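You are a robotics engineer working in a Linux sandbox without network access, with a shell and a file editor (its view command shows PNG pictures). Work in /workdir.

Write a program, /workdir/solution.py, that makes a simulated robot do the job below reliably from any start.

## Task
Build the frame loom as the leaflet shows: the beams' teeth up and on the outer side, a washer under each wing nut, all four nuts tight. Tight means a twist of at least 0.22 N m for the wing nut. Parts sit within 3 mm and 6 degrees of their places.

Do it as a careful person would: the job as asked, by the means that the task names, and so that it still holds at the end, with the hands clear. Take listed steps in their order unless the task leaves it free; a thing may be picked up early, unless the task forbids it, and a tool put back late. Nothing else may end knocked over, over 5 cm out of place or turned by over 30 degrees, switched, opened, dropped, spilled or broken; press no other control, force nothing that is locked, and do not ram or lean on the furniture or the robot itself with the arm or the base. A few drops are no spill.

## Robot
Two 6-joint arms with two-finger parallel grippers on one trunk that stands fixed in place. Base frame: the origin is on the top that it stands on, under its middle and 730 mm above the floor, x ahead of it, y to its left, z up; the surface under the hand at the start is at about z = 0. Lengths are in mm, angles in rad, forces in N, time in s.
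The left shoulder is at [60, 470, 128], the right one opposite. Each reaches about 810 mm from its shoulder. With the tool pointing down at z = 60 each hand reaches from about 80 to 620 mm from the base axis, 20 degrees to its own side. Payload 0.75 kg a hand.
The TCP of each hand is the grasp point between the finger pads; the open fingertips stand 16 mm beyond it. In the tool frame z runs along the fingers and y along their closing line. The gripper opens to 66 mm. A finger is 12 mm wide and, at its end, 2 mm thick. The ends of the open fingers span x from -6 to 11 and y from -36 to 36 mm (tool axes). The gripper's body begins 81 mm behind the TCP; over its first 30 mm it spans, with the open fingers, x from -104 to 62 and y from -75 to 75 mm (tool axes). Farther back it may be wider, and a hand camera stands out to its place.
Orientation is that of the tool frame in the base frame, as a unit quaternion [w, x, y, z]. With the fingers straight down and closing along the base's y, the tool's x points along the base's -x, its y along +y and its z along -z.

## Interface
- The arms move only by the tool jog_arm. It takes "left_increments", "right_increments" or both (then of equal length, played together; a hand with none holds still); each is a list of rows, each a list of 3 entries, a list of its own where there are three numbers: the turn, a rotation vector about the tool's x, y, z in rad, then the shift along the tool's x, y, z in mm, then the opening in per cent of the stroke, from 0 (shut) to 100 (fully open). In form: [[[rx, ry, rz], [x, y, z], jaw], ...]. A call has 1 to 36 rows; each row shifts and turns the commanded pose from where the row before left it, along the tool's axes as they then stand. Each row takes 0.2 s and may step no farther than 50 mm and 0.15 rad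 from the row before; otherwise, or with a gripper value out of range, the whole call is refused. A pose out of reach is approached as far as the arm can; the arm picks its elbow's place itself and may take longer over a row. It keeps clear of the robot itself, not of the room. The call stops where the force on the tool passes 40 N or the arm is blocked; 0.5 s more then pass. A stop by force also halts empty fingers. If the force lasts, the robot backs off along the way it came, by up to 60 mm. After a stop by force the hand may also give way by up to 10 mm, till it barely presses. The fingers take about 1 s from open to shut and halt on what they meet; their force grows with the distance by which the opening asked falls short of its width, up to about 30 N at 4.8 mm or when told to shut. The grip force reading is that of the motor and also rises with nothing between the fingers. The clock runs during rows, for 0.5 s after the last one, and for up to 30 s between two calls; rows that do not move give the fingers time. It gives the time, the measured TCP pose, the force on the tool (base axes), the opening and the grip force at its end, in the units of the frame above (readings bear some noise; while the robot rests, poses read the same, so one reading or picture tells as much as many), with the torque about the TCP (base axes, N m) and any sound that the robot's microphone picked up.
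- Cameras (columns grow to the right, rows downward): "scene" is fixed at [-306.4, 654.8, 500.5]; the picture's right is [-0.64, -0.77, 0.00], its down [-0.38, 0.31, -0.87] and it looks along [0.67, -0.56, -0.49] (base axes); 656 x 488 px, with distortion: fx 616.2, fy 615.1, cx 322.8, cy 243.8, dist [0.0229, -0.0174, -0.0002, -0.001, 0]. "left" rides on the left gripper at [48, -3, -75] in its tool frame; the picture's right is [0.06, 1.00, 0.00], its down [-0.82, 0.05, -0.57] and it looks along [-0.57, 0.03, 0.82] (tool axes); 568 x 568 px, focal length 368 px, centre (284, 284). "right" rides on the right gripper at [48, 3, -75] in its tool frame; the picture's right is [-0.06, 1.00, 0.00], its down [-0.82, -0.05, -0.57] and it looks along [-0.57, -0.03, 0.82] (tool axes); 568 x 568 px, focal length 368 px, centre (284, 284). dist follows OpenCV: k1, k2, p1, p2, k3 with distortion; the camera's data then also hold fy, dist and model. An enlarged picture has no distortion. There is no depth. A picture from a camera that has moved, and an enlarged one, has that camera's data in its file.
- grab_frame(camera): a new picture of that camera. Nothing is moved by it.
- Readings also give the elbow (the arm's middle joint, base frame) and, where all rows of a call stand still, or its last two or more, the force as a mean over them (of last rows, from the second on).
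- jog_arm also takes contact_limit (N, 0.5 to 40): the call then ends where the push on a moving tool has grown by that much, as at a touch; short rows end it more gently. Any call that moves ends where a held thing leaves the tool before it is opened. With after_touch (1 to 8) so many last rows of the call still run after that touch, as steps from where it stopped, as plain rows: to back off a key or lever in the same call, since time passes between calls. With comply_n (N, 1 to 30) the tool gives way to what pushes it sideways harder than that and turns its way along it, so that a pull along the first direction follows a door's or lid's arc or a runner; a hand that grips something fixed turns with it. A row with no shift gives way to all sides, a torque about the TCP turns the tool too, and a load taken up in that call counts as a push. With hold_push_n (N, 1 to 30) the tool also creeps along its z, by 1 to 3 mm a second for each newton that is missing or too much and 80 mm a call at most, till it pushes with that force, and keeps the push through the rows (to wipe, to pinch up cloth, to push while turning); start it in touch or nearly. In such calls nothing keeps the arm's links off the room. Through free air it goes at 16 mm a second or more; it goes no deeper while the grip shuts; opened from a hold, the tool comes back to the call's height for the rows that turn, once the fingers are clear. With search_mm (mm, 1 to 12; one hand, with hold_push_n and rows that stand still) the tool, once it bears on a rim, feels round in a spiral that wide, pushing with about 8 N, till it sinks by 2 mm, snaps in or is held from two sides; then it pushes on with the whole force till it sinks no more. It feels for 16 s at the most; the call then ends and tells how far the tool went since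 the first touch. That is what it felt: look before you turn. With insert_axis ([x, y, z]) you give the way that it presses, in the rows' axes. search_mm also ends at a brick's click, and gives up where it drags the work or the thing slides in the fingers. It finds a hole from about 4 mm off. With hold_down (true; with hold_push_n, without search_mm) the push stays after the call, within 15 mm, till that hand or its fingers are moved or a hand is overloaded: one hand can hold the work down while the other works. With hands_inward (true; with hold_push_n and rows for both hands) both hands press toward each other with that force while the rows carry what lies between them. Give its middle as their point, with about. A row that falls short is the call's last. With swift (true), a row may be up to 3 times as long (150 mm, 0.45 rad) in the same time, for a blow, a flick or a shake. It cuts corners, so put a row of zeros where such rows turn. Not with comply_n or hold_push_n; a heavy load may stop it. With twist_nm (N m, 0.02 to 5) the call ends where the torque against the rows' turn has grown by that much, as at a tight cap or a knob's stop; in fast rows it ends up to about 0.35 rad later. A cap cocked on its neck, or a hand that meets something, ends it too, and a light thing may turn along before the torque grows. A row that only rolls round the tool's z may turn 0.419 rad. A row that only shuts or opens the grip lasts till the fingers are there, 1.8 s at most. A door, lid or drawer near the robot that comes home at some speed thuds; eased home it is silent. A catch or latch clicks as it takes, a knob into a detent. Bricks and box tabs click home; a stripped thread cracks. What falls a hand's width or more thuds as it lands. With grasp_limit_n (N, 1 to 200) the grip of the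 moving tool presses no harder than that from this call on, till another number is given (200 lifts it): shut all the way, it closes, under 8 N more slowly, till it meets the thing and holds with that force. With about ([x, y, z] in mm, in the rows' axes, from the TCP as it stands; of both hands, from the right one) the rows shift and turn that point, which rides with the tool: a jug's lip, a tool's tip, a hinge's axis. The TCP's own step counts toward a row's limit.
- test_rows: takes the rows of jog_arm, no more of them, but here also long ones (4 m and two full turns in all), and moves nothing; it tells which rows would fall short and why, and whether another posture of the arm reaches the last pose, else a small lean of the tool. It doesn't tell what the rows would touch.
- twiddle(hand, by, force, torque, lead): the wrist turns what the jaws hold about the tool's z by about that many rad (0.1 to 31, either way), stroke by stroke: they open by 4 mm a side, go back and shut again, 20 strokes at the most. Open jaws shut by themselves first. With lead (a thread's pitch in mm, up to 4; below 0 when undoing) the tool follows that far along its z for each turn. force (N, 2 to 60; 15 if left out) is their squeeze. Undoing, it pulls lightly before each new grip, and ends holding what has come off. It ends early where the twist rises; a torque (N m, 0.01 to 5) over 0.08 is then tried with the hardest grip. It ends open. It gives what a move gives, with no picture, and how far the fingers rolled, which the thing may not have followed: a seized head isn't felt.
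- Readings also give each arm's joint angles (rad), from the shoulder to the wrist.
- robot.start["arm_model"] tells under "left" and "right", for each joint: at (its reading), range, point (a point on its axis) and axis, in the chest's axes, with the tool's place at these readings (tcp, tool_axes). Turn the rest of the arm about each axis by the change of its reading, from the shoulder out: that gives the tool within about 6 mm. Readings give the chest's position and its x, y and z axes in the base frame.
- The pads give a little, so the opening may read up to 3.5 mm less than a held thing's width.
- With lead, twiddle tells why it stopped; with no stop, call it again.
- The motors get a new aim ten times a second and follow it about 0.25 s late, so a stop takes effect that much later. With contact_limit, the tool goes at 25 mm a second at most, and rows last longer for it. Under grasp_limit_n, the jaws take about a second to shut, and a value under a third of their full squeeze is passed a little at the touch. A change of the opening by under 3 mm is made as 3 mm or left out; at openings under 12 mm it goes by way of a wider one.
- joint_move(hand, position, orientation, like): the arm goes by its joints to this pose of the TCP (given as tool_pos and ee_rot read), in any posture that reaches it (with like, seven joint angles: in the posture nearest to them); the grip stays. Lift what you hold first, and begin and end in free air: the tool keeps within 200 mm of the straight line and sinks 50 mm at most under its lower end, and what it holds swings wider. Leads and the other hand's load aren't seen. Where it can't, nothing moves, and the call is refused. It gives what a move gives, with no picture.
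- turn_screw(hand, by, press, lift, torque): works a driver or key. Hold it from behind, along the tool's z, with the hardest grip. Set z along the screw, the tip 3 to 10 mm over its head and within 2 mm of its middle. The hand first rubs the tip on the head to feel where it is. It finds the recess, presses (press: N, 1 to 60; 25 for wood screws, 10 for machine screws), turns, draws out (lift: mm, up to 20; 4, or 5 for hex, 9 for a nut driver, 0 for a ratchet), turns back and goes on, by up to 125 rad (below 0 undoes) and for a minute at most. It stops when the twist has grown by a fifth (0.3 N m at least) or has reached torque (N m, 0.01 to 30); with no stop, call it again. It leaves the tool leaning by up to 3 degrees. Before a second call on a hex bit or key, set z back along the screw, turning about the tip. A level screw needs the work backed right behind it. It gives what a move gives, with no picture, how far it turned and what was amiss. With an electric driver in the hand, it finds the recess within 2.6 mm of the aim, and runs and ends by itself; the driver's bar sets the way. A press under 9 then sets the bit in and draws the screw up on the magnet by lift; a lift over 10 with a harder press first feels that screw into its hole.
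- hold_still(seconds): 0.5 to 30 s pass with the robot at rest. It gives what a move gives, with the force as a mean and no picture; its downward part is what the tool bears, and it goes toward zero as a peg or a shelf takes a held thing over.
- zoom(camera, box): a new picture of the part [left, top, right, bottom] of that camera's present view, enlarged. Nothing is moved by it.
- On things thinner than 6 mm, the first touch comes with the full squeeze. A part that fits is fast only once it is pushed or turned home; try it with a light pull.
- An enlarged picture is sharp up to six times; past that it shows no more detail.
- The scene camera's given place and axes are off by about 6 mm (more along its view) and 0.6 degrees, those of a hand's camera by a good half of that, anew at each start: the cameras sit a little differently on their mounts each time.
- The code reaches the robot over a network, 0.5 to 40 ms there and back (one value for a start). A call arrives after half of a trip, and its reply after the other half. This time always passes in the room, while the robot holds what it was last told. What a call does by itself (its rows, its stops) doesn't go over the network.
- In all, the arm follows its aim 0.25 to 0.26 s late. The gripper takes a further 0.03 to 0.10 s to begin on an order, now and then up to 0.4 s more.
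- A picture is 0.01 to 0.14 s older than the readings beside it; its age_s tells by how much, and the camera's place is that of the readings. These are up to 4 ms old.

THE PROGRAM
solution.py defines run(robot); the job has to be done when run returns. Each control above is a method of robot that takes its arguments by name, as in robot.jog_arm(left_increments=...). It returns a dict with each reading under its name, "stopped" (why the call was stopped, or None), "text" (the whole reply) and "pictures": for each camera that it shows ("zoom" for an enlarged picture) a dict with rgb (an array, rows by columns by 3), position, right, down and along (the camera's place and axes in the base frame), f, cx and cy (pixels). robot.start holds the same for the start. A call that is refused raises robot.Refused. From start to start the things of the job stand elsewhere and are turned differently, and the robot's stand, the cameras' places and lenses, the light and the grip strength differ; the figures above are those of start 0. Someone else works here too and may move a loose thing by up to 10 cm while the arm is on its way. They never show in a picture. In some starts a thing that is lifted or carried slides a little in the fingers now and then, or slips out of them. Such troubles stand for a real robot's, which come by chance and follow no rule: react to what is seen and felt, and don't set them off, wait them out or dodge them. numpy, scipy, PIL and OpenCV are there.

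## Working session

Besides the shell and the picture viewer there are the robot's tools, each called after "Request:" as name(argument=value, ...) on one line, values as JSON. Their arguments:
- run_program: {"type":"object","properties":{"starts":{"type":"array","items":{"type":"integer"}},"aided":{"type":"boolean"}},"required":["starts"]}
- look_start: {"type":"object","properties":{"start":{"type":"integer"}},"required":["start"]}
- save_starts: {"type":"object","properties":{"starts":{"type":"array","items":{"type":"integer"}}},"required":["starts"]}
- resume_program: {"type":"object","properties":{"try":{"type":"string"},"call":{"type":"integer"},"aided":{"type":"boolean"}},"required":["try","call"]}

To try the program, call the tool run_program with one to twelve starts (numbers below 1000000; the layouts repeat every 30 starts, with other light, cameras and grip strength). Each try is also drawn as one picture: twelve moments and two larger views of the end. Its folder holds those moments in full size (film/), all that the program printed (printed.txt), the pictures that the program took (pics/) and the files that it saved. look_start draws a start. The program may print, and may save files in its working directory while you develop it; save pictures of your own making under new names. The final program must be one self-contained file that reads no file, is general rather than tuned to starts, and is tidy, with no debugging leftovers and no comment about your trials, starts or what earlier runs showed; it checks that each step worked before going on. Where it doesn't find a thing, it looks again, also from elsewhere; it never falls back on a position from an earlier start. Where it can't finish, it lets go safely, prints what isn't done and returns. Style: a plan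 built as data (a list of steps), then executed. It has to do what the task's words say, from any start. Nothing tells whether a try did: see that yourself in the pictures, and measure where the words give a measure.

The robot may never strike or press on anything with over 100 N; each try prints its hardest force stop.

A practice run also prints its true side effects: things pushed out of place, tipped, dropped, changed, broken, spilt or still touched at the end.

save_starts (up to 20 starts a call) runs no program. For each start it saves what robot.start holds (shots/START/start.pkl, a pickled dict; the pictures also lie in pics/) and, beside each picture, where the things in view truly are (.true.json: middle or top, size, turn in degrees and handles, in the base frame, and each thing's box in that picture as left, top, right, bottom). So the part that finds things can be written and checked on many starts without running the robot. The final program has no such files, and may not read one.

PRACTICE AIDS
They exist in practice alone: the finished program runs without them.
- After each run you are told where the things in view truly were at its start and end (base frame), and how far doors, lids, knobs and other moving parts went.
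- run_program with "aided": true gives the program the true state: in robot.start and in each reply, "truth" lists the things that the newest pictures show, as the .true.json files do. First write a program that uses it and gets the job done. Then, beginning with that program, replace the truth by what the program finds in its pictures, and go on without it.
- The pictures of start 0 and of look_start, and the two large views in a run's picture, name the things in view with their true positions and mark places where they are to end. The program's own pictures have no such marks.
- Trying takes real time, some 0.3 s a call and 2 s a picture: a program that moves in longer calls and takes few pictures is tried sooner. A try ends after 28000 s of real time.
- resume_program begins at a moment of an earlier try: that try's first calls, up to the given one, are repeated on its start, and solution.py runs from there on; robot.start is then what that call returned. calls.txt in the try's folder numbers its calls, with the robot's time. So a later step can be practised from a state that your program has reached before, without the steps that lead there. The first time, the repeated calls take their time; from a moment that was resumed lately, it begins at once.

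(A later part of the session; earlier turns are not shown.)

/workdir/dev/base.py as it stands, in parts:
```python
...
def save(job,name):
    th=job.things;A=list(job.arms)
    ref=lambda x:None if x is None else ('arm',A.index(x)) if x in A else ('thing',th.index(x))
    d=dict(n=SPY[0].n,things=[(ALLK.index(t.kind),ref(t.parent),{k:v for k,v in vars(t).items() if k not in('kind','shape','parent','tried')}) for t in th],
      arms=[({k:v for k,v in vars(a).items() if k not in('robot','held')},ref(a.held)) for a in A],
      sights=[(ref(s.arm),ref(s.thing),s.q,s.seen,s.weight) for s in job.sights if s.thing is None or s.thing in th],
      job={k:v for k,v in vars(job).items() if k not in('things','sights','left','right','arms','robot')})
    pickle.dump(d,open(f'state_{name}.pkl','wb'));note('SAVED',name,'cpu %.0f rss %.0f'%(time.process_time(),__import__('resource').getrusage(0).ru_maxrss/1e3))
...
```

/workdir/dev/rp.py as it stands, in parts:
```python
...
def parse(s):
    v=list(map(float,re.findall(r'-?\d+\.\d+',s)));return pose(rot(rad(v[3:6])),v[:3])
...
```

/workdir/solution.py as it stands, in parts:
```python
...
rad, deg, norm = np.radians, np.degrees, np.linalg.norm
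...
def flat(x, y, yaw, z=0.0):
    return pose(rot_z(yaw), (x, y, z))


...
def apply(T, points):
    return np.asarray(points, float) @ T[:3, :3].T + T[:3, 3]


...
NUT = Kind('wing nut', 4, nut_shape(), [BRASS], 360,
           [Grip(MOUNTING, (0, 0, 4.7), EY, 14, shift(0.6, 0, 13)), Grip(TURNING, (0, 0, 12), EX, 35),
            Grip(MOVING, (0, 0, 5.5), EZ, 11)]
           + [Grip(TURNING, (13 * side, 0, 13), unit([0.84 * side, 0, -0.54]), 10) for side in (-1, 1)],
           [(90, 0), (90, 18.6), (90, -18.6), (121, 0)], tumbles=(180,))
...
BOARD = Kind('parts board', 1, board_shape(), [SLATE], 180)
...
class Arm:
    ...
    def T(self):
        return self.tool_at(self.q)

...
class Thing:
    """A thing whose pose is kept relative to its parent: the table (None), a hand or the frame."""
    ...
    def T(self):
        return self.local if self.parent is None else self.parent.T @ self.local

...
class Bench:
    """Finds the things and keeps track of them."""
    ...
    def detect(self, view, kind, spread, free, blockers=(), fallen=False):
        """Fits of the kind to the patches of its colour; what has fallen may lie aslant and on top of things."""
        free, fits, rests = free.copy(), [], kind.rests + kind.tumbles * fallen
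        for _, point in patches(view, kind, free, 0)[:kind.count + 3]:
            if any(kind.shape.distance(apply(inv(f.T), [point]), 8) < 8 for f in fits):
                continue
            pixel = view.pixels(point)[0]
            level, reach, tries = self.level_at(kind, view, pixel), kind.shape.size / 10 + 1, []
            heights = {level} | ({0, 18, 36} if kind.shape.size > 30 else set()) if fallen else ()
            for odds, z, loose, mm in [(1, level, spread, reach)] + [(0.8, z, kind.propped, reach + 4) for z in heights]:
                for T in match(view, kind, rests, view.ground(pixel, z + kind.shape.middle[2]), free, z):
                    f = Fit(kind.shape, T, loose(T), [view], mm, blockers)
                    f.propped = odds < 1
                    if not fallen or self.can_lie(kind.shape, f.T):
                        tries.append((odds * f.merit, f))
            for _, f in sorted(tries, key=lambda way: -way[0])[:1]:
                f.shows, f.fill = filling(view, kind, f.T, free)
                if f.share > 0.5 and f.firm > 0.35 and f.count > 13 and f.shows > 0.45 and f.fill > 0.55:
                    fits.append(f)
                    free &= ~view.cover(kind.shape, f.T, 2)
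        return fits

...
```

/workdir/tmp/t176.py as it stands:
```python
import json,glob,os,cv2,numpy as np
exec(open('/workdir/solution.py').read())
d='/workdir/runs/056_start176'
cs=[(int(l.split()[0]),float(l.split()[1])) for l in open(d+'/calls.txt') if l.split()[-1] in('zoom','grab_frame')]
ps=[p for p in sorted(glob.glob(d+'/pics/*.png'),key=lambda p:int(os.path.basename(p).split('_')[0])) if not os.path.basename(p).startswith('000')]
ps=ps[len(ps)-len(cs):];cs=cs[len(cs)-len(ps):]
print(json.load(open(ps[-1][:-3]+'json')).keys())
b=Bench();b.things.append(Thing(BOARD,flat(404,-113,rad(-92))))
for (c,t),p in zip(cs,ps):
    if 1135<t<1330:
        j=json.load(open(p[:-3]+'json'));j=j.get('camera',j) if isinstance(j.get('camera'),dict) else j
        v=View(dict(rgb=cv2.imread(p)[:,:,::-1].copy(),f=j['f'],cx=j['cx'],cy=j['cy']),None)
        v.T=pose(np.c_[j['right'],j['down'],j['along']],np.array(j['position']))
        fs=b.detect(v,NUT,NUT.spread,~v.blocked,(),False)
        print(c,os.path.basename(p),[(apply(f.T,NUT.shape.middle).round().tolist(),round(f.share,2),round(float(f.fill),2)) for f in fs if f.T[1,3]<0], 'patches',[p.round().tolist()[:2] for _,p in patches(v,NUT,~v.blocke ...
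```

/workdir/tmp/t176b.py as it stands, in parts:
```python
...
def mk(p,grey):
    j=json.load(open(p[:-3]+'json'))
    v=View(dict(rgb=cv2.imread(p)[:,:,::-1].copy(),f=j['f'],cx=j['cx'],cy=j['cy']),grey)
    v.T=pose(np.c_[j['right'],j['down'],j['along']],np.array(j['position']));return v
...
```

```bash
cd /workdir; cat > tmp/t176c.py <<'E'
import sys
src=open('/workdir/tmp/t176b.py').read().split("greys={")[0]
exec(src)
exec(open(sys.argv[1]).read().replace("                if f.share > 0.5 and f.firm > 0.35 and f.count > 13","                LOG.append((apply(f.T, kind.shape.middle).round().tolist(),*[round(float(x),2) for x in (f.share,f.firm,f.count,f.shows,f.fill)],f.propped))\n                if f.share > 0.5 and f.firm > 0.35 and f.count > 13"))
b=Bench();b.things.append(Thing(BOARD,flat(404,-113,rad(-92))))
allp=sorted(glob.glob(d+'/pics/*.png'),key=lambda p:int(os.path.basename(p).split('_')[0]))
greys={s:mk([p for p in allp if s in os.path.basename(p) and not os.path.basename(p).startswith('000')][0],None).grey for s in('left','right')}
print(greys)
m={c:p for (c,t),p in zip(cs,ps)}
for c in (804,808,811,814,817,820,823,829,838,841,854,857,860,866,869,872):
    LOG=[]
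    p=m[c];v=mk(p,greys['left' if 'left' in p else 'right'])
    fs=b.detect(v,NUT,NUT.spread,~v.blocked,(),True)
    print(c,len([f for f in fs if f.T[1,3]<-90]),[l for l in LOG if l[0][1]<-90])
E
(timeout 200 python3 tmp/t176c.py dev/final_v2.py > tmp/o1.txt) & timeout 200 python3 tmp/t176c.py solution.py > tmp/o2.txt; wait; cat tmp/o1.txt tmp/o2.txt
```

```text
dict_keys(['position', 'right', 'down', 'along', 'f', 'cx', 'cy', 'age_s'])
{'left': array([4.96284463, 5.00394631, 5.02388052]), 'right': array([5.00394631, 5.01727984, 5.04342512])}
804 1 [([431.0, -149.0, 15.0], 0.91, 0.87, 21.0, 0.65, 0.58, False)]
808 1 [([449.0, -128.0, 15.0], 0.88, 0.84, 23.0, 0.71, 0.57, False), ([442.0, -201.0, 9.0], 0.38, 0.47, 11.0, 0.73, 0.34, False)]
811 1 [([464.0, -133.0, 15.0], 1.0, 1.0, 27.0, 0.74, 0.64, False)]
814 1 [([446.0, -219.0, 7.0], 0.81, 0.82, 22.0, 0.7, 0.56, False)]
817 0 [([448.0, -240.0, 8.0], 0.79, 0.82, 15.0, 0.64, 0.46, True)]
820 1 [([455.0, -151.0, 15.0], 0.89, 0.84, 25.0, 0.74, 0.59, False)]
823 1 [([457.0, -210.0, 7.0], 1.0, 1.0, 24.0, 0.72, 0.61, False)]
829 1 [([435.0, -132.0, 15.0], 0.77, 0.82, 20.0, 0.78, 0.6, False), ([442.0, -199.0, 7.0], 0.88, 0.88, 22.0, 0.72, 0.53, False)]
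838 1 [([437.0, -143.0, 16.0], 0.85, 0.87, 28.0, 0.81, 0.7, False)]
841 1 [([427.0, -138.0, 17.0], 0.82, 0.79, 23.0, 0.65, 0.62, True), ([432.0, -210.0, 7.0], 0.56, 0.6, 9.0, 0.72, 0.48, False)]
854 1 [([448.0, -146.0, 15.0], 0.8, 0.77, 33.0, 0.79, 0.64, False)]
857 1 [([452.0, -149.0, 15.0], 0.88, 0.9, 28.0, 0.76, 0.76, False), ([451.0, -222.0, 7.0], 0.6, 0.65, 15.0, 0.74, 0.47, False)]
860 1 [([452.0, -142.0, 15.0], 1.0, 1.0, 34.0, 0.81, 0.74, False)]
866 2 [([447.0, -213.0, 7.0], 0.84, 0.83, 43.0, 0.8, 0.76, False), ([446.0, -139.0, 15.0], 0.63, 0.65, 24.0, 0.82, 0.62, False)]
869 1 [([448.0, -145.0, 13.0], 0.86, 0.85, 62.0, 0.85, 0.81, False)]
872 1 [([449.0, -138.0, 14.0], 0.88, 0.88, 44.0, 0.83, 0.79, False), ([444.0, -205.0, 8.0], 0.4, 0.41, 17.0, 0.84, 0.5, False)]
dict_keys(['position', 'right', 'down', 'along', 'f', 'cx', 'cy', 'age_s'])
{'left': array([4.96284463, 5.00394631, 5.02388052]), 'right': array([5.00394631, 5.01727984, 5.04342512])}
804 1 [([431.0, -149.0, 15.0], 0.91, 0.87, 21.0, 0.65, 0.58, False)]
808 1 [([449.0, -128.0, 15.0], 0.88, 0.84, 23.0, 0.71, 0.57, False), ([450.0, -201.0, 7.0], 0.92, 0.93, 22.0, 0.69, 0.52, False)]
811 1 [([464.0, -133.0, 15.0], 1.0, 1.0, 27.0, 0.74, 0.64, False), ([464.0, -207.0, 7.0], 1.0, 1.0, 27.0, 0.71, 0.53, False)]
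814 1 [([446.0, -219.0, 7.0], 0.85, 0.88, 23.0, 0.7, 0.58, False)]
817 0 [([449.0, -240.0, 7.0], 0.94, 0.9, 16.0, 0.65, 0.45, False), ([448.0, -167.0, 15.0], 0.72, 0.69, 18.0, 0.74, 0.5, False), ([448.0, -167.0, 15.0], 0.72, 0.69, 18.0, 0.74, 0.5, False)]
820 1 [([455.0, -151.0, 15.0], 0.89, 0.84, 25.0, 0.74, 0.59, False), ([455.0, -223.0, 7.0], 0.88, 0.87, 23.0, 0.69, 0.5, False)]
823 1 [([457.0, -210.0, 7.0], 1.0, 1.0, 24.0, 0.72, 0.61, False)]
829 1 [([435.0, -132.0, 15.0], 0.77, 0.82, 20.0, 0.78, 0.6, False), ([442.0, -199.0, 7.0], 0.88, 0.88, 22.0, 0.72, 0.53, False)]
838 1 [([437.0, -143.0, 16.0], 0.85, 0.87, 28.0, 0.81, 0.7, False)]
841 1 [([427.0, -138.0, 17.0], 0.82, 0.79, 23.0, 0.65, 0.62, True), ([432.0, -210.0, 7.0], 0.56, 0.6, 9.0, 0.72, 0.48, False)]
854 2 [([449.0, -218.0, 7.0], 0.93, 0.93, 43.0, 0.83, 0.7, False), ([448.0, -146.0, 15.0], 0.8, 0.77, 33.0, 0.79, 0.65, False)]
857 1 [([452.0, -149.0, 15.0], 0.91, 0.9, 29.0, 0.76, 0.77, False), ([454.0, -223.0, 6.0], 0.71, 0.68, 22.0, 0.74, 0.52, False)]
860 1 [([452.0, -142.0, 15.0], 1.0, 1.0, 34.0, 0.81, 0.74, False)]
866 2 [([448.0, -139.0, 15.0], 0.93, 0.91, 42.0, 0.84, 0.79, False), ([447.0, -213.0, 7.0], 0.86, 0.83, 44.0, 0.8, 0.8, False)]
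869 2 [([448.0, -145.0, 13.0], 0.86, 0.85, 62.0, 0.85, 0.81, False), ([449.0, -217.0, 7.0], 0.91, 0.92, 43.0, 0.81, 0.72, False)]
872 2 [([449.0, -138.0, 14.0], 0.88, 0.88, 44.0, 0.83, 0.79, False), ([450.0, -211.0, 7.0], 0.9, 0.87, 43.0, 0.82, 0.72, False)]
```

Request:
run_program(starts=[176,230,231,232,233,234,235,236,237,238,239])

```text
start 176: the program ran to its end; ended at 1572 s after 1167 calls; force stops 0; side effects: none; picture: runs/057_start176/film.png
truly, at the start (base frame, mm): loom frame middle [401.0, 131.0, 23.0], turned -87.0 degrees; warp beam middle [352.0, 366.0, 12.0], turned 86.0 degrees; warp beam middle [408.0, 424.0, 12.0], turned -88.0 degrees; washer middle [339.0, -78.0, 17.0], turned 88.0 degrees; washer middle [383.0, -80.0, 17.0], turned 88.0 degrees; washer middle [427.0, -82.0, 17.0], turned 88.0 degrees; washer middle [471.0, -84.0, 17.0], turned 88.0 degrees; heddle block middle [211.0, -124.0, 20.0], turned 132.0 degrees; heddle block middle [131.0, 65.0, 20.0], turned -13.0 degrees; heddle bar middle [442.0, 538.0, 12.0], turned 89.0 degrees; lease stick middle [183.0, 331.0, 5.0], turned 157.0 degrees; wing nut middle [215.0, 157.0, 7.0], turned 138.0 degrees; wing nut middle [441.0, -141.0, 15.0], turned 171.0 degrees; wing nut middle [444.0, -212.0, 7.0], turned 166.0 degrees; wing nut middle [245.0, -49.0, 7.0], turned 21.0 degrees; parts board middle [404.0, -113.0, 8.0], turned -92.0 degrees
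truly, at the end (base frame, mm): loom frame middle [357.0, 232.0, 23.0], turned -91.0 degrees; warp beam middle [359.0, 362.0, 31.0], turned 89.0 degrees; warp beam middle [356.0, 103.0, 31.0], turned -91.0 degrees; washer middle [273.0, 363.0, 37.0], turned 29.0 degrees; washer middle [271.0, 103.0, 37.0], turned 152.0 degrees; washer middle [441.0, 102.0, 37.0], turned -3.0 degrees; heddle block middle [442.0, 206.0, 40.0], turned -91.0 degrees; heddle block middle [272.0, 208.0, 40.0], turned 89.0 degrees; heddle bar middle [355.0, 207.0, 52.0], turned 89.0 degrees; lease stick middle [357.0, 292.0, 25.0], turned -91.0 degrees; wing nut middle [273.0, 363.0, 47.0], turned 151.0 degrees; wing nut middle [271.0, 103.0, 46.0], turned 31.0 degrees; wing nut middle [441.0, 101.0, 47.0], turned -118.0 degrees; wing nut middle [443.0, 361.0, 47.0], turned -119.0 degrees; kit box left lid wing middle [259.0, -496.0, 2.0], turned to 0.0 degrees (shut 90.0, open 0.0); kit box lid middle [370.0, -499.0, 2.0], turned to 0.0 degrees (shut 90.0, open 0.0)
truly, parts that move: kit box left lid wing turns from 90 (shut) to 0 (open) degrees: 0 at the start, 0 to 0 on the way, 0 at the end; kit box right lid wing turns from 90 (shut) to 0 (open) degrees: 0 at the start, 0 to 0 on the way, 0 at the end; kit box lid turns from 90 (shut) to 0 (open) degrees: 0 at the start, 0 to 0 on the way, 0 at the end; kit box lid flap turns from 90 (shut) to 0 (open) degrees: 0 at the start, 0 to 0 on the way, 0 at the end; kit box back wall turns from 90 (shut) to 0 (open) degrees: -0 at the start, -0 to -0 on the way, -0 at the end
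first warp beam: the warp beam is not where it was
wing nut 1: the wing nut does not lie as it seemed to
The loom is built.

start 230: the program ran to its end; ended at 1544 s after 1172 calls; force stops 0; side effects: none; picture: runs/057_start230/film.png
truly, at the start (base frame, mm): loom frame middle [416.0, 133.0, 23.0], turned -92.0 degrees; warp beam middle [345.0, 480.0, 12.0], turned 83.0 degrees; warp beam middle [372.0, 367.0, 12.0], turned -88.0 degrees; washer middle [335.0, -72.0, 17.0], turned 81.0 degrees; washer middle [378.0, -80.0, 17.0], turned 81.0 degrees; washer middle [421.0, -87.0, 17.0], turned 81.0 degrees; washer middle [465.0, -94.0, 17.0], turned 81.0 degrees; heddle block middle [110.0, 54.0, 20.0], turned 142.0 degrees; heddle block middle [259.0, 10.0, 20.0], turned -146.0 degrees; heddle bar middle [412.0, 421.0, 12.0], turned -92.0 degrees; lease stick middle [157.0, 272.0, 5.0], turned 99.0 degrees; wing nut middle [192.0, -233.0, 7.0], turned -50.0 degrees; wing nut middle [237.0, -108.0, 7.0], turned 24.0 degrees; wing nut middle [197.0, -142.0, 7.0], turned -98.0 degrees; wing nut middle [438.0, -176.0, 15.0], turned -45.0 degrees; parts board middle [394.0, -115.0, 8.0], turned -99.0 degrees
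truly, at the end (base frame, mm): loom frame middle [368.0, 243.0, 23.0], turned -94.0 degrees; warp beam middle [358.0, 114.0, 31.0], turned -94.0 degrees; warp beam middle [378.0, 373.0, 31.0], turned 86.0 degrees; washer middle [275.0, 120.0, 37.0], turned 144.0 degrees; washer middle [462.0, 367.0, 37.0], turned -33.0 degrees; washer middle [293.0, 379.0, 37.0], turned 25.0 degrees; washer middle [443.0, 108.0, 37.0], turned -179.0 degrees; heddle block middle [451.0, 212.0, 40.0], turned -94.0 degrees; heddle block middle [282.0, 225.0, 40.0], turned 86.0 degrees; heddle bar middle [366.0, 218.0, 52.0], turned -94.0 degrees; lease stick middle [372.0, 303.0, 25.0], turned -94.0 degrees; wing nut middle [444.0, 108.0, 46.0], turned -126.0 degrees; wing nut middle [292.0, 379.0, 47.0], turned 178.0 degrees; wing nut middle [462.0, 367.0, 47.0], turned 87.0 degrees; wing nut middle [274.0, 120.0, 47.0], turned -151.0 degrees; kit box left lid wing middle [260.0, -546.0, 2.0], turned to 0.0 degrees (shut 90.0, open 0.0)
truly, parts that move: kit box lid flap turns from 90 (shut) to 0 (open) degrees: 0 at the start, 0 to 0 on the way, 0 at the end; kit box lid turns from 90 (shut) to 0 (open) degrees: 0 at the start, 0 to 0 on the way, 0 at the end; kit box left lid wing turns from 90 (shut) to 0 (open) degrees: 0 at the start, 0 to 0 on the way, 0 at the end
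The loom is built.

start 231: the program ran to its end; ended at 1671 s after 1289 calls; force stops 0; side effects: none; picture: runs/057_start231/film.png
truly, at the start (base frame, mm): loom frame middle [395.0, 104.0, 23.0], turned -90.0 degrees; warp beam middle [332.0, 307.0, 12.0], turned -86.0 degrees; warp beam middle [526.0, 363.0, 12.0], turned -91.0 degrees; washer middle [320.0, -108.0, 17.0], turned 78.0 degrees; washer middle [363.0, -117.0, 17.0], turned 78.0 degrees; washer middle [406.0, -126.0, 17.0], turned 78.0 degrees; washer middle [449.0, -135.0, 17.0], turned 78.0 degrees; heddle block middle [377.0, -284.0, 20.0], turned 7.0 degrees; heddle bar middle [389.0, 424.0, 12.0], turned -81.0 degrees; lease stick middle [162.0, 56.0, 5.0], turned -61.0 degrees; wing nut middle [254.0, -108.0, 7.0], turned -99.0 degrees; wing nut middle [209.0, -83.0, 7.0], turned 150.0 degrees; wing nut middle [507.0, -268.0, 7.0], turned -115.0 degrees; wing nut middle [552.0, -154.0, 7.0], turned -115.0 degrees; parts board middle [378.0, -153.0, 8.0], turned -102.0 degrees; leaflet middle [622.0, 95.0, 133.0], turned -88.0 degrees
truly, at the end (base frame, mm): loom frame middle [308.0, 183.0, 23.0], turned -103.0 degrees; warp beam middle [337.0, 310.0, 31.0], turned 77.0 degrees; warp beam middle [280.0, 56.0, 31.0], turned -103.0 degrees; washer middle [254.0, 329.0, 37.0], turned 17.0 degrees; washer middle [419.0, 291.0, 37.0], turned -45.0 degrees; washer middle [197.0, 75.0, 37.0], turned 139.0 degrees; washer middle [362.0, 38.0, 37.0], turned -14.0 degrees; heddle block middle [386.0, 139.0, 40.0], turned 77.0 degrees; heddle block middle [220.0, 177.0, 40.0], turned 77.0 degrees; heddle bar middle [302.0, 158.0, 52.0], turned -103.0 degrees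; lease stick middle [322.0, 241.0, 25.0], turned 77.0 degrees; wing nut middle [420.0, 291.0, 46.0], turned -102.0 degrees; wing nut middle [254.0, 328.0, 46.0], turned 168.0 degrees; wing nut middle [363.0, 37.0, 46.0], turned -133.0 degrees; wing nut middle [197.0, 75.0, 46.0], turned 15.0 degrees; kit box left lid wing middle [260.0, -546.0, 2.0], turned to 0.0 degrees (shut 90.0, open 0.0)
truly, parts that move: kit box left lid wing turns from 90 (shut) to 0 (open) degrees: 0 at the start, 0 to 0 on the way, 0 at the end; kit box lid flap turns from 90 (shut) to 0 (open) degrees: 0 at the start, 0 to 0 on the way, 0 at the end; kit box lid turns from 90 (shut) to 0 (open) degrees: 0 at the start, 0 to 0 on the way, 0 at the end
wing nut 4: the wing nut is not where it was
wing nut 4: the fingers missed the wing nut
wing nut 4: the wing nut does not lie as it seemed to
wing nut 4: the fingers missed the wing nut on its bolt
The loom is built.

start 232: the program ran to its end; ended at 1726 s after 1271 calls; force stops 0; side effects: none; picture: runs/057_start232/film.png
truly, at the start (base frame, mm): loom frame middle [378.0, 88.0, 23.0], turned -84.0 degrees; warp beam middle [360.0, 301.0, 12.0], turned -92.0 degrees; warp beam middle [371.0, 372.0, 12.0], turned -91.0 degrees; washer middle [344.0, -128.0, 17.0], turned 90.0 degrees; washer middle [388.0, -128.0, 17.0], turned 90.0 degrees; washer middle [432.0, -128.0, 17.0], turned 90.0 degrees; washer middle [476.0, -128.0, 17.0], turned 90.0 degrees; heddle block middle [114.0, 22.0, 20.0], turned 138.0 degrees; heddle block middle [253.0, -277.0, 20.0], turned -115.0 degrees; heddle bar middle [361.0, 460.0, 12.0], turned -105.0 degrees; lease stick middle [148.0, 224.0, 5.0], turned -35.0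 degrees; wing nut middle [239.0, 72.0, 7.0], turned 90.0 degrees; wing nut middle [303.0, -142.0, 7.0], turned -3.0 degrees; wing nut middle [354.0, -222.0, 15.0], turned -122.0 degrees; parts board middle [410.0, -160.0, 8.0], turned -90.0 degrees; leaflet middle [615.0, 117.0, 133.0], turned -90.0 degrees
truly, at the end (base frame, mm): loom frame middle [296.0, 185.0, 23.0], turned -110.0 degrees; warp beam middle [341.0, 307.0, 31.0], turned 70.0 degrees; warp beam middle [251.0, 63.0, 31.0], turned -110.0 degrees; washer middle [421.0, 277.0, 37.0], turned -50.0 degrees; washer middle [261.0, 336.0, 37.0], turned 11.0 degrees; washer middle [331.0, 34.0, 37.0], turned 157.0 degrees; heddle block middle [208.0, 190.0, 40.0], turned -110.0 degrees; heddle block middle [367.0, 132.0, 40.0], turned -110.0 degrees; heddle bar middle [287.0, 161.0, 52.0], turned -110.0 degrees; lease stick middle [317.0, 241.0, 25.0], turned 70.0 degrees; wing nut middle [262.0, 336.0, 47.0], turned -17.0 degrees; wing nut middle [172.0, 92.0, 46.0], turned 9.0 degrees; wing nut middle [331.0, 33.0, 46.0], turned -138.0 degrees; wing nut middle [421.0, 277.0, 47.0], turned 71.0 degrees; kit box left lid wing middle [259.0, -546.0, 2.0], turned to 0.0 degrees (shut 90.0, open 0.0); kit box lid flap middle [370.0, -458.0, 2.0], turned to 0.0 degrees (shut 90.0, open 0.0)
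truly, parts that move: kit box left lid wing turns from 90 (shut) to 0 (open) degrees: 0 at the start, 0 to 0 on the way, 0 at the end; kit box lid flap turns from 90 (shut) to 0 (open) degrees: 0 at the start, 0 to 0 on the way, 0 at the end; kit box lid turns from 90 (shut) to 0 (open) degrees: 0 at the start, 0 to 0 on the way, 0 at the end
wing nut 1: the fingers missed the wing nut
wing nut 1: the wing nut is not where it was
wing nut 3: the wing nut does not lie as it seemed to
wing nut 4: the fingers missed the wing nut on its bolt
The loom is built.

start 233: the program ran to its end; ended at 1576 s after 1197 calls; force stops 0; side effects: none; picture: runs/057_start233/film.png
truly, at the start (base frame, mm): loom frame middle [354.0, 160.0, 23.0], turned -96.0 degrees; warp beam middle [348.0, 359.0, 12.0], turned -90.0 degrees; warp beam middle [493.0, 514.0, 12.0], turned 85.0 degrees; washer middle [285.0, -62.0, 17.0], turned 89.0 degrees; washer middle [329.0, -62.0, 17.0], turned 89.0 degrees; washer middle [373.0, -63.0, 17.0], turned 89.0 degrees; washer middle [417.0, -64.0, 17.0], turned 89.0 degrees; heddle block middle [189.0, -138.0, 20.0], turned 24.0 degrees; heddle block middle [246.0, -196.0, 20.0], turned -16.0 degrees; heddle bar middle [340.0, 439.0, 12.0], turned -101.0 degrees; lease stick middle [123.0, 254.0, 5.0], turned 141.0 degrees; wing nut middle [115.0, 97.0, 7.0], turned 180.0 degrees; wing nut middle [171.0, -39.0, 7.0], turned -60.0 degrees; wing nut middle [366.0, -173.0, 7.0], turned 78.0 degrees; wing nut middle [467.0, -105.0, 7.0], turned 60.0 degrees; parts board middle [351.0, -95.0, 8.0], turned -91.0 degrees
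truly, at the end (base frame, mm): loom frame middle [315.0, 192.0, 23.0], turned -98.0 degrees; warp beam middle [331.0, 320.0, 31.0], turned 82.0 degrees; warp beam middle [299.0, 62.0, 31.0], turned -97.0 degrees; washer middle [214.0, 74.0, 37.0], turned 145.0 degrees; washer middle [382.0, 52.0, 37.0], turned 171.0 degrees; heddle block middle [228.0, 178.0, 40.0], turned -97.0 degrees; heddle block middle [396.0, 156.0, 40.0], turned 83.0 degrees; heddle bar middle [312.0, 167.0, 52.0], turned -98.0 degrees; lease stick middle [323.0, 251.0, 25.0], turned 83.0 degrees; wing nut middle [248.0, 332.0, 47.0], turned -36.0 degrees; wing nut middle [416.0, 309.0, 46.0], turned 49.0 degrees; wing nut middle [382.0, 52.0, 46.0], turned -156.0 degrees; wing nut middle [214.0, 74.0, 47.0], turned -156.0 degrees; kit box left lid wing middle [209.0, -496.0, 2.0], turned to 0.0 degrees (shut 90.0, open 0.0); kit box lid middle [320.0, -499.0, 2.0], turned to 0.0 degrees (shut 90.0, open 0.0); kit box lid flap middle [320.0, -408.0, 2.0], turned to 0.0 degrees (shut 90.0, open 0.0)
truly, parts that move: kit box lid turns from 90 (shut) to 0 (open) degrees: 0 at the start, 0 to 0 on the way, 0 at the end; kit box left lid wing turns from 90 (shut) to 0 (open) degrees: 0 at the start, 0 to 0 on the way, 0 at the end; kit box lid flap turns from 90 (shut) to 0 (open) degrees: 0 at the start, 0 to 0 on the way, 0 at the end; kit box back wall turns from 90 (shut) to 0 (open) degrees: -0 at the start, -0 to -0 on the way, -0 at the end
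second warp beam: the warp beam is not where it was
The loom is built.

start 234: the program ran to its end; ended at 1977 s after 1468 calls; force stops 0; side effects: none; picture: runs/057_start234/film.png
truly, at the start (base frame, mm): loom frame middle [402.0, 106.0, 23.0], turned -86.0 degrees; warp beam middle [393.0, 320.0, 12.0], turned -90.0 degrees; warp beam middle [440.0, 374.0, 12.0], turned -94.0 degrees; washer middle [370.0, -122.0, 17.0], turned 87.0 degrees; washer middle [414.0, -125.0, 17.0], turned 87.0 degrees; washer middle [458.0, -127.0, 17.0], turned 87.0 degrees; washer middle [501.0, -129.0, 17.0], turned 87.0 degrees; heddle block middle [276.0, -264.0, 20.0], turned -52.0 degrees; heddle block middle [122.0, -116.0, 20.0], turned 84.0 degrees; heddle bar middle [406.0, 447.0, 12.0], turned -80.0 degrees; lease stick middle [184.0, 60.0, 5.0], turned -170.0 degrees; wing nut middle [381.0, -79.0, 7.0], turned -155.0 degrees; wing nut middle [202.0, -103.0, 7.0], turned 112.0 degrees; wing nut middle [243.0, -125.0, 7.0], turned -95.0 degrees; wing nut middle [263.0, 16.0, 7.0], turned -78.0 degrees; parts board middle [434.0, -158.0, 8.0], turned -93.0 degrees
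truly, at the end (base frame, mm): loom frame middle [327.0, 191.0, 23.0], turned -100.0 degrees; warp beam middle [349.0, 319.0, 31.0], turned 80.0 degrees; warp beam middle [305.0, 64.0, 31.0], turned -100.0 degrees; washer middle [222.0, 78.0, 37.0], turned 140.0 degrees; washer middle [388.0, 49.0, 37.0], turned -10.0 degrees; heddle block middle [407.0, 152.0, 40.0], turned 80.0 degrees; heddle block middle [239.0, 182.0, 40.0], turned 80.0 degrees; heddle bar middle [322.0, 167.0, 52.0], turned -100.0 degrees; lease stick middle [338.0, 250.0, 25.0], turned -100.0 degrees; wing nut middle [389.0, 49.0, 46.0], turned 168.0 degrees; wing nut middle [433.0, 305.0, 47.0], turned -129.0 degrees; wing nut middle [221.0, 78.0, 47.0], turned 23.0 degrees; wing nut middle [266.0, 334.0, 47.0], turned 142.0 degrees; kit box left lid wing middle [260.0, -546.0, 2.0], turned to 0.0 degrees (shut 90.0, open 0.0); kit box lid flap middle [370.0, -458.0, 2.0], turned to 0.0 degrees (shut 90.0, open 0.0); kit box lid middle [370.0, -549.0, 2.0], turned to 0.0 degrees (shut 90.0, open 0.0)
truly, parts that move: kit box right lid wing turns from 90 (shut) to 0 (open) degrees: 0 at the start, 0 to 0 on the way, 0 at the end; kit box lid flap turns from 90 (shut) to 0 (open) degrees: 0 at the start, 0 to 0 on the way, 0 at the end; kit box lid turns from 90 (shut) to 0 (open) degrees: 0 at the start, 0 to 0 on the way, 0 at the end; kit box left lid wing turns from 90 (shut) to 0 (open) degrees: 0 at the start, 0 to 0 on the way, 0 at the end
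wing nut 1: the wing nut is not where it was
wing nut 3: there is no free way to a place
wing nut 4: the fingers missed the wing nut
wing nut 4: the wing nut is not where it was
The loom is built.

start 235: the program ran to its end; ended at 1680 s after 1315 calls; force stops 0; side effects: none; picture: runs/057_start235/film.png
truly, at the start (base frame, mm): loom frame middle [406.0, 71.0, 23.0], turned -90.0 degrees; warp beam middle [357.0, 291.0, 12.0], turned -91.0 degrees; warp beam middle [474.0, 362.0, 12.0], turned -95.0 degrees; washer middle [300.0, -141.0, 17.0], turned 89.0 degrees; washer middle [344.0, -141.0, 17.0], turned 89.0 degrees; washer middle [388.0, -142.0, 17.0], turned 89.0 degrees; washer middle [432.0, -142.0, 17.0], turned 89.0 degrees; heddle block middle [261.0, 118.0, 20.0], turned -64.0 degrees; heddle block middle [103.0, -120.0, 20.0], turned -68.0 degrees; heddle bar middle [347.0, 433.0, 12.0], turned -83.0 degrees; lease stick middle [166.0, 110.0, 5.0], turned 166.0 degrees; wing nut middle [282.0, -250.0, 7.0], turned 151.0 degrees; wing nut middle [522.0, -197.0, 7.0], turned 94.0 degrees; wing nut middle [237.0, 48.0, 7.0], turned -163.0 degrees; wing nut middle [397.0, -215.0, 15.0], turned 94.0 degrees; parts board middle [366.0, -173.0, 8.0], turned -91.0 degrees
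truly, at the end (base frame, mm): loom frame middle [310.0, 185.0, 23.0], turned -102.0 degrees; warp beam middle [338.0, 313.0, 31.0], turned 78.0 degrees; warp beam middle [282.0, 59.0, 31.0], turned -103.0 degrees; washer middle [365.0, 41.0, 37.0], turned 175.0 degrees; washer middle [200.0, 77.0, 37.0], turned 137.0 degrees; washer middle [420.0, 294.0, 37.0], turned -45.0 degrees; washer middle [254.0, 330.0, 37.0], turned 16.0 degrees; heddle block middle [221.0, 179.0, 40.0], turned -103.0 degrees; heddle block middle [388.0, 143.0, 40.0], turned 78.0 degrees; heddle bar middle [304.0, 161.0, 52.0], turned -103.0 degrees; lease stick middle [322.0, 244.0, 25.0], turned -102.0 degrees; wing nut middle [199.0, 76.0, 46.0], turned -162.0 degrees; wing nut middle [365.0, 40.0, 46.0], turned -134.0 degrees; wing nut middle [254.0, 331.0, 47.0], turned -9.0 degrees; wing nut middle [421.0, 294.0, 46.0], turned -107.0 degrees; kit box left lid wing middle [260.0, -546.0, 2.0], turned to 0.0 degrees (shut 90.0, open 0.0)
truly, parts that move: kit box left lid wing turns from 90 (shut) to 0 (open) degrees: 0 at the start, 0 to 0 on the way, 0 at the end; kit box lid flap turns from 90 (shut) to 0 (open) degrees: 0 at the start, 0 to 0 on the way, 0 at the end; kit box lid turns from 90 (shut) to 0 (open) degrees: 0 at the start, 0 to 0 on the way, 0 at the end
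wing nut 1: the wing nut does not lie as it seemed to
wing nut 4: stopped in row 2 (right hand): the held thing left the tool; the commanded pose is now the measured one
heddle block 2: stopped in row 9 (right hand): the held thing left the tool; the commanded pose is now the measured one
The loom is built.

start 236: the program ran to its end; ended at 1559 s after 1160 calls; force stops 0; side effects: none; picture: runs/057_start236/film.png
truly, at the start (base frame, mm): loom frame middle [401.0, 131.0, 23.0], turned -87.0 degrees; warp beam middle [352.0, 366.0, 12.0], turned 86.0 degrees; warp beam middle [408.0, 424.0, 12.0], turned -88.0 degrees; washer middle [339.0, -78.0, 17.0], turned 88.0 degrees; washer middle [383.0, -80.0, 17.0], turned 88.0 degrees; washer middle [427.0, -82.0, 17.0], turned 88.0 degrees; washer middle [471.0, -84.0, 17.0], turned 88.0 degrees; heddle block middle [211.0, -124.0, 20.0], turned 132.0 degrees; heddle block middle [131.0, 65.0, 20.0], turned -13.0 degrees; heddle bar middle [442.0, 538.0, 12.0], turned 89.0 degrees; lease stick middle [183.0, 331.0, 5.0], turned 157.0 degrees; wing nut middle [215.0, 157.0, 7.0], turned 138.0 degrees; wing nut middle [441.0, -141.0, 15.0], turned 171.0 degrees; wing nut middle [444.0, -212.0, 7.0], turned 166.0 degrees; wing nut middle [245.0, -49.0, 7.0], turned 21.0 degrees; parts board middle [404.0, -113.0, 8.0], turned -92.0 degrees
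truly, at the end (base frame, mm): loom frame middle [357.0, 220.0, 23.0], turned -102.0 degrees; warp beam middle [384.0, 347.0, 31.0], turned 78.0 degrees; warp beam middle [330.0, 93.0, 31.0], turned -102.0 degrees; washer middle [301.0, 364.0, 37.0], turned 19.0 degrees; washer middle [247.0, 110.0, 37.0], turned 139.0 degrees; washer middle [413.0, 75.0, 37.0], turned -70.0 degrees; heddle block middle [435.0, 177.0, 40.0], turned -102.0 degrees; heddle block middle [268.0, 213.0, 40.0], turned 78.0 degrees; heddle bar middle [351.0, 195.0, 52.0], turned 78.0 degrees; lease stick middle [369.0, 278.0, 25.0], turned 78.0 degrees; wing nut middle [301.0, 364.0, 46.0], turned -12.0 degrees; wing nut middle [247.0, 110.0, 47.0], turned 21.0 degrees; wing nut middle [413.0, 75.0, 46.0], turned -132.0 degrees; wing nut middle [467.0, 329.0, 47.0], turned -99.0 degrees; kit box left lid wing middle [259.0, -496.0, 2.0], turned to 0.0 degrees (shut 90.0, open 0.0); kit box lid middle [370.0, -499.0, 2.0], turned to 0.0 degrees (shut 90.0, open 0.0)
truly, parts that move: kit box lid flap turns from 90 (shut) to 0 (open) degrees: 0 at the start, 0 to 0 on the way, 0 at the end; kit box left lid wing turns from 90 (shut) to 0 (open) degrees: 0 at the start, 0 to 0 on the way, 0 at the end; kit box lid turns from 90 (shut) to 0 (open) degrees: 0 at the start, 0 to 0 on the way, 0 at the end; kit box back wall turns from 90 (shut) to 0 (open) degrees: -0 at the start, -0 to -0 on the way, -0 at the end
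wing nut 4: the wing nut does not lie as it seemed to
The loom is built.

start 237: the program ran to its end; ended at 1562 s after 1161 calls; force stops 0; side effects: none; picture: runs/057_start237/film.png
truly, at the start (base frame, mm): loom frame middle [405.0, 107.0, 23.0], turned -93.0 degrees; warp beam middle [382.0, 308.0, 12.0], turned -87.0 degrees; warp beam middle [417.0, 385.0, 12.0], turned -90.0 degrees; washer middle [352.0, -124.0, 17.0], turned 82.0 degrees; washer middle [395.0, -129.0, 17.0], turned 82.0 degrees; washer middle [439.0, -135.0, 17.0], turned 82.0 degrees; washer middle [482.0, -141.0, 17.0], turned 82.0 degrees; heddle block middle [206.0, 43.0, 20.0], turned 151.0 degrees; heddle block middle [269.0, -185.0, 20.0], turned -4.0 degrees; heddle bar middle [397.0, 479.0, 12.0], turned 68.0 degrees; lease stick middle [123.0, 131.0, 5.0], turned 110.0 degrees; wing nut middle [143.0, -99.0, 7.0], turned 27.0 degrees; wing nut middle [204.0, -24.0, 7.0], turned -51.0 degrees; wing nut middle [420.0, -268.0, 7.0], turned 178.0 degrees; wing nut middle [283.0, -87.0, 7.0], turned 158.0 degrees; parts board middle [413.0, -164.0, 8.0], turned -98.0 degrees
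truly, at the end (base frame, mm): loom frame middle [342.0, 216.0, 23.0], turned -96.0 degrees; warp beam middle [354.0, 345.0, 31.0], turned 84.0 degrees; warp beam middle [329.0, 87.0, 31.0], turned -95.0 degrees; washer middle [246.0, 95.0, 37.0], turned -36.0 degrees; washer middle [414.0, 79.0, 37.0], turned -5.0 degrees; heddle block middle [255.0, 200.0, 40.0], turned -95.0 degrees; heddle block middle [424.0, 183.0, 40.0], turned 85.0 degrees; heddle bar middle [339.0, 191.0, 52.0], turned 84.0 degrees; lease stick middle [348.0, 276.0, 25.0], turned 84.0 degrees; wing nut middle [245.0, 95.0, 47.0], turned 27.0 degrees; wing nut middle [270.0, 354.0, 46.0], turned 145.0 degrees; wing nut middle [414.0, 79.0, 46.0], turned 54.0 degrees; wing nut middle [439.0, 337.0, 47.0], turned 59.0 degrees; kit box left lid wing middle [259.0, -546.0, 2.0], turned to 0.0 degrees (shut 90.0, open 0.0); kit box lid flap middle [370.0, -458.0, 2.0], turned to 0.0 degrees (shut 90.0, open 0.0); kit box lid middle [370.0, -549.0, 2.0], turned to 0.0 degrees (shut 90.0, open 0.0)
truly, parts that move: kit box lid flap turns from 90 (shut) to 0 (open) degrees: 0 at the start, 0 to 0 on the way, 0 at the end; kit box left lid wing turns from 90 (shut) to 0 (open) degrees: 0 at the start, 0 to 0 on the way, 0 at the end; kit box lid turns from 90 (shut) to 0 (open) degrees: 0 at the start, 0 to 0 on the way, 0 at the end
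wing nut 4: the wing nut does not lie as it seemed to
wing nut 4: the wing nut does not lie as it seemed to
The loom is built.

start 238: the program ran to its end; ended at 1600 s after 1170 calls; force stops 0; side effects: none; picture: runs/057_start238/film.png
truly, at the start (base frame, mm): loom frame middle [401.0, 101.0, 23.0], turned -95.0 degrees; warp beam middle [359.0, 303.0, 12.0], turned -91.0 degrees; warp beam middle [525.0, 375.0, 12.0], turned -81.0 degrees; washer middle [331.0, -137.0, 17.0], turned 94.0 degrees; washer middle [375.0, -135.0, 17.0], turned 94.0 degrees; washer middle [419.0, -132.0, 17.0], turned 94.0 degrees; washer middle [463.0, -129.0, 17.0], turned 94.0 degrees; heddle block middle [273.0, -280.0, 20.0], turned 83.0 degrees; heddle bar middle [362.0, 455.0, 12.0], turned -79.0 degrees; lease stick middle [173.0, 162.0, 5.0], turned 84.0 degrees; wing nut middle [306.0, -183.0, 7.0], turned -153.0 degrees; wing nut middle [177.0, -121.0, 7.0], turned -141.0 degrees; wing nut middle [524.0, -205.0, 7.0], turned -101.0 degrees; wing nut middle [205.0, -238.0, 7.0], turned 58.0 degrees; parts board middle [399.0, -165.0, 8.0], turned -86.0 degrees; leaflet middle [632.0, 82.0, 133.0], turned -89.0 degrees
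truly, at the end (base frame, mm): loom frame middle [314.0, 180.0, 23.0], turned -97.0 degrees; warp beam middle [330.0, 309.0, 31.0], turned 83.0 degrees; warp beam middle [298.0, 51.0, 31.0], turned -97.0 degrees; washer middle [214.0, 62.0, 37.0], turned -37.0 degrees; washer middle [381.0, 40.0, 37.0], turned -47.0 degrees; heddle block middle [226.0, 166.0, 40.0], turned 83.0 degrees; heddle block middle [395.0, 145.0, 40.0], turned -97.0 degrees; heddle bar middle [309.0, 156.0, 52.0], turned -97.0 degrees; lease stick middle [322.0, 239.0, 25.0], turned 83.0 degrees; wing nut middle [415.0, 298.0, 46.0], turned 49.0 degrees; wing nut middle [246.0, 320.0, 47.0], turned 144.0 degrees; wing nut middle [382.0, 40.0, 47.0], turned 24.0 degrees; wing nut middle [213.0, 62.0, 47.0], turned -153.0 degrees; kit box left lid wing middle [260.0, -546.0, 2.0], turned to 0.0 degrees (shut 90.0, open 0.0); kit box lid flap middle [370.0, -458.0, 2.0], turned to 0.0 degrees (shut 90.0, open 0.0); kit box lid middle [370.0, -549.0, 2.0], turned to 0.0 degrees (shut 90.0, open 0.0)
truly, parts that move: kit box lid flap turns from 90 (shut) to 0 (open) degrees: 0 at the start, 0 to 0 on the way, 0 at the end; kit box lid turns from 90 (shut) to 0 (open) degrees: 0 at the start, 0 to 0 on the way, 0 at the end; kit box left lid wing turns from 90 (shut) to 0 (open) degrees: 0 at the start, 0 to 0 on the way, 0 at the end
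The loom is built.

start 239: the program ran to its end; ended at 1642 s after 1232 calls; force stops 0; side effects: none; picture: runs/057_start239/film.png
truly, at the start (base frame, mm): loom frame middle [382.0, 93.0, 23.0], turned -95.0 degrees; warp beam middle [390.0, 290.0, 12.0], turned -88.0 degrees; warp beam middle [379.0, 483.0, 12.0], turned -84.0 degrees; washer middle [296.0, -143.0, 17.0], turned 101.0 degrees; washer middle [339.0, -134.0, 17.0], turned 101.0 degrees; washer middle [382.0, -126.0, 17.0], turned 101.0 degrees; washer middle [425.0, -117.0, 17.0], turned 101.0 degrees; heddle block middle [89.0, 57.0, 20.0], turned 166.0 degrees; heddle block middle [184.0, -157.0, 20.0], turned -61.0 degrees; heddle bar middle [390.0, 355.0, 12.0], turned 95.0 degrees; lease stick middle [130.0, 182.0, 5.0], turned -107.0 degrees; wing nut middle [223.0, 57.0, 7.0], turned 135.0 degrees; wing nut middle [438.0, -284.0, 7.0], turned 72.0 degrees; wing nut middle [573.0, -179.0, 7.0], turned 18.0 degrees; wing nut middle [232.0, -18.0, 7.0], turned -107.0 degrees; parts board middle [367.0, -161.0, 8.0], turned -79.0 degrees
truly, at the end (base frame, mm): loom frame middle [351.0, 224.0, 23.0], turned -97.0 degrees; warp beam middle [367.0, 353.0, 31.0], turned 83.0 degrees; warp beam middle [335.0, 95.0, 31.0], turned -97.0 degrees; washer middle [251.0, 106.0, 37.0], turned -40.0 degrees; washer middle [418.0, 85.0, 37.0], turned -14.0 degrees; heddle block middle [264.0, 211.0, 40.0], turned 83.0 degrees; heddle block middle [432.0, 189.0, 40.0], turned 83.0 degrees; heddle bar middle [346.0, 200.0, 52.0], turned 83.0 degrees; lease stick middle [359.0, 284.0, 25.0], turned 83.0 degrees; wing nut middle [284.0, 364.0, 47.0], turned 174.0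 degrees; wing nut middle [250.0, 106.0, 46.0], turned -159.0 degrees; wing nut middle [419.0, 84.0, 46.0], turned -122.0 degrees; wing nut middle [452.0, 342.0, 47.0], turned -95.0 degrees; kit box left lid wing middle [259.0, -546.0, 2.0], turned to 0.0 degrees (shut 90.0, open 0.0); kit box lid flap middle [370.0, -458.0, 2.0], turned to 0.0 degrees (shut 90.0, open 0.0); kit box lid middle [370.0, -549.0, 2.0], turned to 0.0 degrees (shut 90.0, open 0.0)
truly, parts that move: kit box left lid wing turns from 90 (shut) to 0 (open) degrees: 0 at the start, 0 to 0 on the way, 0 at the end; kit box lid flap turns from 90 (shut) to 0 (open) degrees: 0 at the start, 0 to 0 on the way, 0 at the end; kit box lid turns from 90 (shut) to 0 (open) degrees: 0 at the start, 0 to 0 on the way, 0 at the end; kit box right lid wing turns from 90 (shut) to 0 (open) degrees: 0 at the start, 0 to 0 on the way, 0 at the end
wing nut 1: there is no room to take the wing nut
wing nut 3: the wing nut is not where it was
wing nut 3: the fingers missed the wing nut
The loom is built.
```

```bash
cd /workdir && wc -l solution.py && python3 -c "import ast;ast.parse(open('solution.py').read());print('ok')" && ls runs | tail -15 && ls runs/057_start230 runs/057_start230/film && sed -n 1,60p tmp/endcheck.py
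```

```text
2332 solution.py
ok
056_start210
056_start218
056_start225
056_start228
057_start176
057_start230
057_start231
057_start232
057_start233
057_start234
057_start235
057_start236
057_start237
057_start238
057_start239
runs/057_start230:
calls.txt
film
film.png
pics
printed.txt
solution.py

runs/057_start230/film:
00_0s.png
01_49s.png
02_103s.png
03_155s.png
04_266s.png
05_371s.png
06_567s.png
07_780s.png
08_963s.png
09_1124s.png
10_1386s.png
11_1544s.png
import numpy as np
D={
129:dict(f=(380,271,-97),beam=[(396,400,31),(364,142,31)],block=[(293,256,40),(461,235,40)],bar=[(375,247,52)],stick=[(387,330,25)],nut=[(448,131,46),(480,389,47),(311,410,47),(279,152,47)]),
130:dict(f=(367,261,-91),beam=[(369,390,31),(365,131,31)],block=[(281,237,40),(452,234,40)],bar=[(366,236,52)],stick=[(368,320,25)],nut=[(284,392,46),(454,389,47),(450,129,46),(280,132,46)]),
131:dict(f=(317,195,-103),beam=[(346,322,31),(288,69,31)],block=[(229,190,40),(394,152,40)],bar=[(311,170,52)],stick=[(331,253,25)],nut=[(205,87,47),(429,303,46),(371,49,47),(263,341,47)]),
132:dict(f=(338,209,-96),beam=[(351,339,31),(325,80,31)],block=[(251,193,40),(420,176,40)],bar=[(334,185,52)],stick=[(345,269,25)],nut=[(267,347,47),(240,89,47),(409,71,46),(436,330,46)]),
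193:dict(f=(288,178,-103),beam=[(316,306,31),(259,52,31)],block=[(199,173,40),(365,135,40)],bar=[(281,155,52)],stick=[(301,237,25)],nut=[(234,324,47),(176,71,46),(399,286,47),(342,33,47)]),
194:dict(f=(383,258,-91),beam=[(385,388,31),(380,129,31)],block=[(467,232,40),(297,235,40)],bar=[(381,234,52)],stick=[(383,318,25)],nut=[(295,130,46),(470,387,47),(465,127,47),(300,390,47)]),
165:dict(f=(279,156,-78),beam=[(252,283,31),(306,29,31)],block=[(368,149,40),(201,114,40)],bar=[(283,132,52)],stick=[(267,215,25)],nut=[(336,301,47),(389,46,47),(222,11,46),(170,266,46)]),
166:dict(f=(314,201,-97.4),beam=[(330,330,31),(297,72,31)],block=[(226,187,40),(395,164,40)],bar=[(310,176,52)],stick=[(321,260,25)],nut=[(415,318,47),(212,83,46),(381,61,47),(246,340,46)]),
167:dict(f=(359,240,-95),beam=[(371,370,31),(347,111,31)],block=[(441,207,40),(272,223,40)],bar=[(356,216,52)],stick=[(365,299,25)],nut=[(287,378,46),(432,103,46),(456,362,46),(262,119,46)]),
198:dict(f=(365,248,-88),beam=[(361,377,31),(369,118,31)],block=[(451,226,40),(281,220,40)],bar=[(365,223,52)],stick=[(363,308,25)],nut=[(445,381,46),(275,375,47),(284,115,46),(454,121,47)]),
169:dict(f=(354,223,-94),beam=[(362,352,31),(344,94,31)],block=[(436,191,40),(267,203,40)],bar=[(350,197,52)],stick=[(358,283,25)],nut=[(260,99,47),(429,87,46),(278,358,46),(448,346,46)]),
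170:dict(f=(365,243,-95),beam=[(354,114,31),(377,373,31)],block=[(448,210,40),(278,226,40)],bar=[(363,219,52)],stick=[(371,303,25)],nut=[(438,106,47),(293,381,47),(269,122,47),(462,365,47)]),
}
W=dict(beam=[(130,0),(-130,0)],block=[(25,85),(25,-85)],bar=[(25,0)],stick=[(-60,0)],nut=[(a,b) for a in(130,-130) for b in(85,-85)])
for s,d in D.items():
    x,y,a=d['f'];a=np.radians(a);R=np.array([[np.cos(a),np.sin(a)],[-np.sin(a),np.cos(a)]])
    print(s,{k:round(max(min(np.linalg.norm(R@(np.array(p[:2])-(x,y))-w) for p in d[k]) for w in W[k]),1) for k in W})
```

```bash
cd /workdir && cmp solution.py runs/057_start230/solution.py && echo same && python3 -c "
from PIL import Image, ImageDraw
import glob
fs=[sorted(glob.glob(d+'/film/*.png'))[-1] for d in sorted(glob.glob('runs/057_*'))]
ims=[Image.open(f).convert('RGB') for f in fs]
print([i.size for i in ims])
w,h=ims[0].size
for n,part in enumerate((list(zip(fs,ims))[:6],list(zip(fs,ims))[6:])):
    M=Image.new('RGB',(3*w,2*h))
    for k,(f,i) in enumerate(part):
        ImageDraw.Draw(i).text((5,5),f.split('/')[1],fill=(255,0,0))
        M.paste(i,((k%3)*w,(k//3)*h))
    M.save(f'tmp/end057_{n}.png')
"; for d in runs/057_*; do echo $d; tail -1 $d/printed.txt; done
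```

```text
same
[(640, 400), (640, 400), (640, 400), (640, 400), (640, 400), (640, 400), (640, 400), (640, 400), (640, 400), (640, 400), (640, 400)]
runs/057_start176
The loom is built.
runs/057_start230
The loom is built.
runs/057_start231
The loom is built.
runs/057_start232
The loom is built.
runs/057_start233
The loom is built.
runs/057_start234
The loom is built.
runs/057_start235
The loom is built.
runs/057_start236
The loom is built.
runs/057_start237
The loom is built.
runs/057_start238
The loom is built.
runs/057_start239
The loom is built.
```

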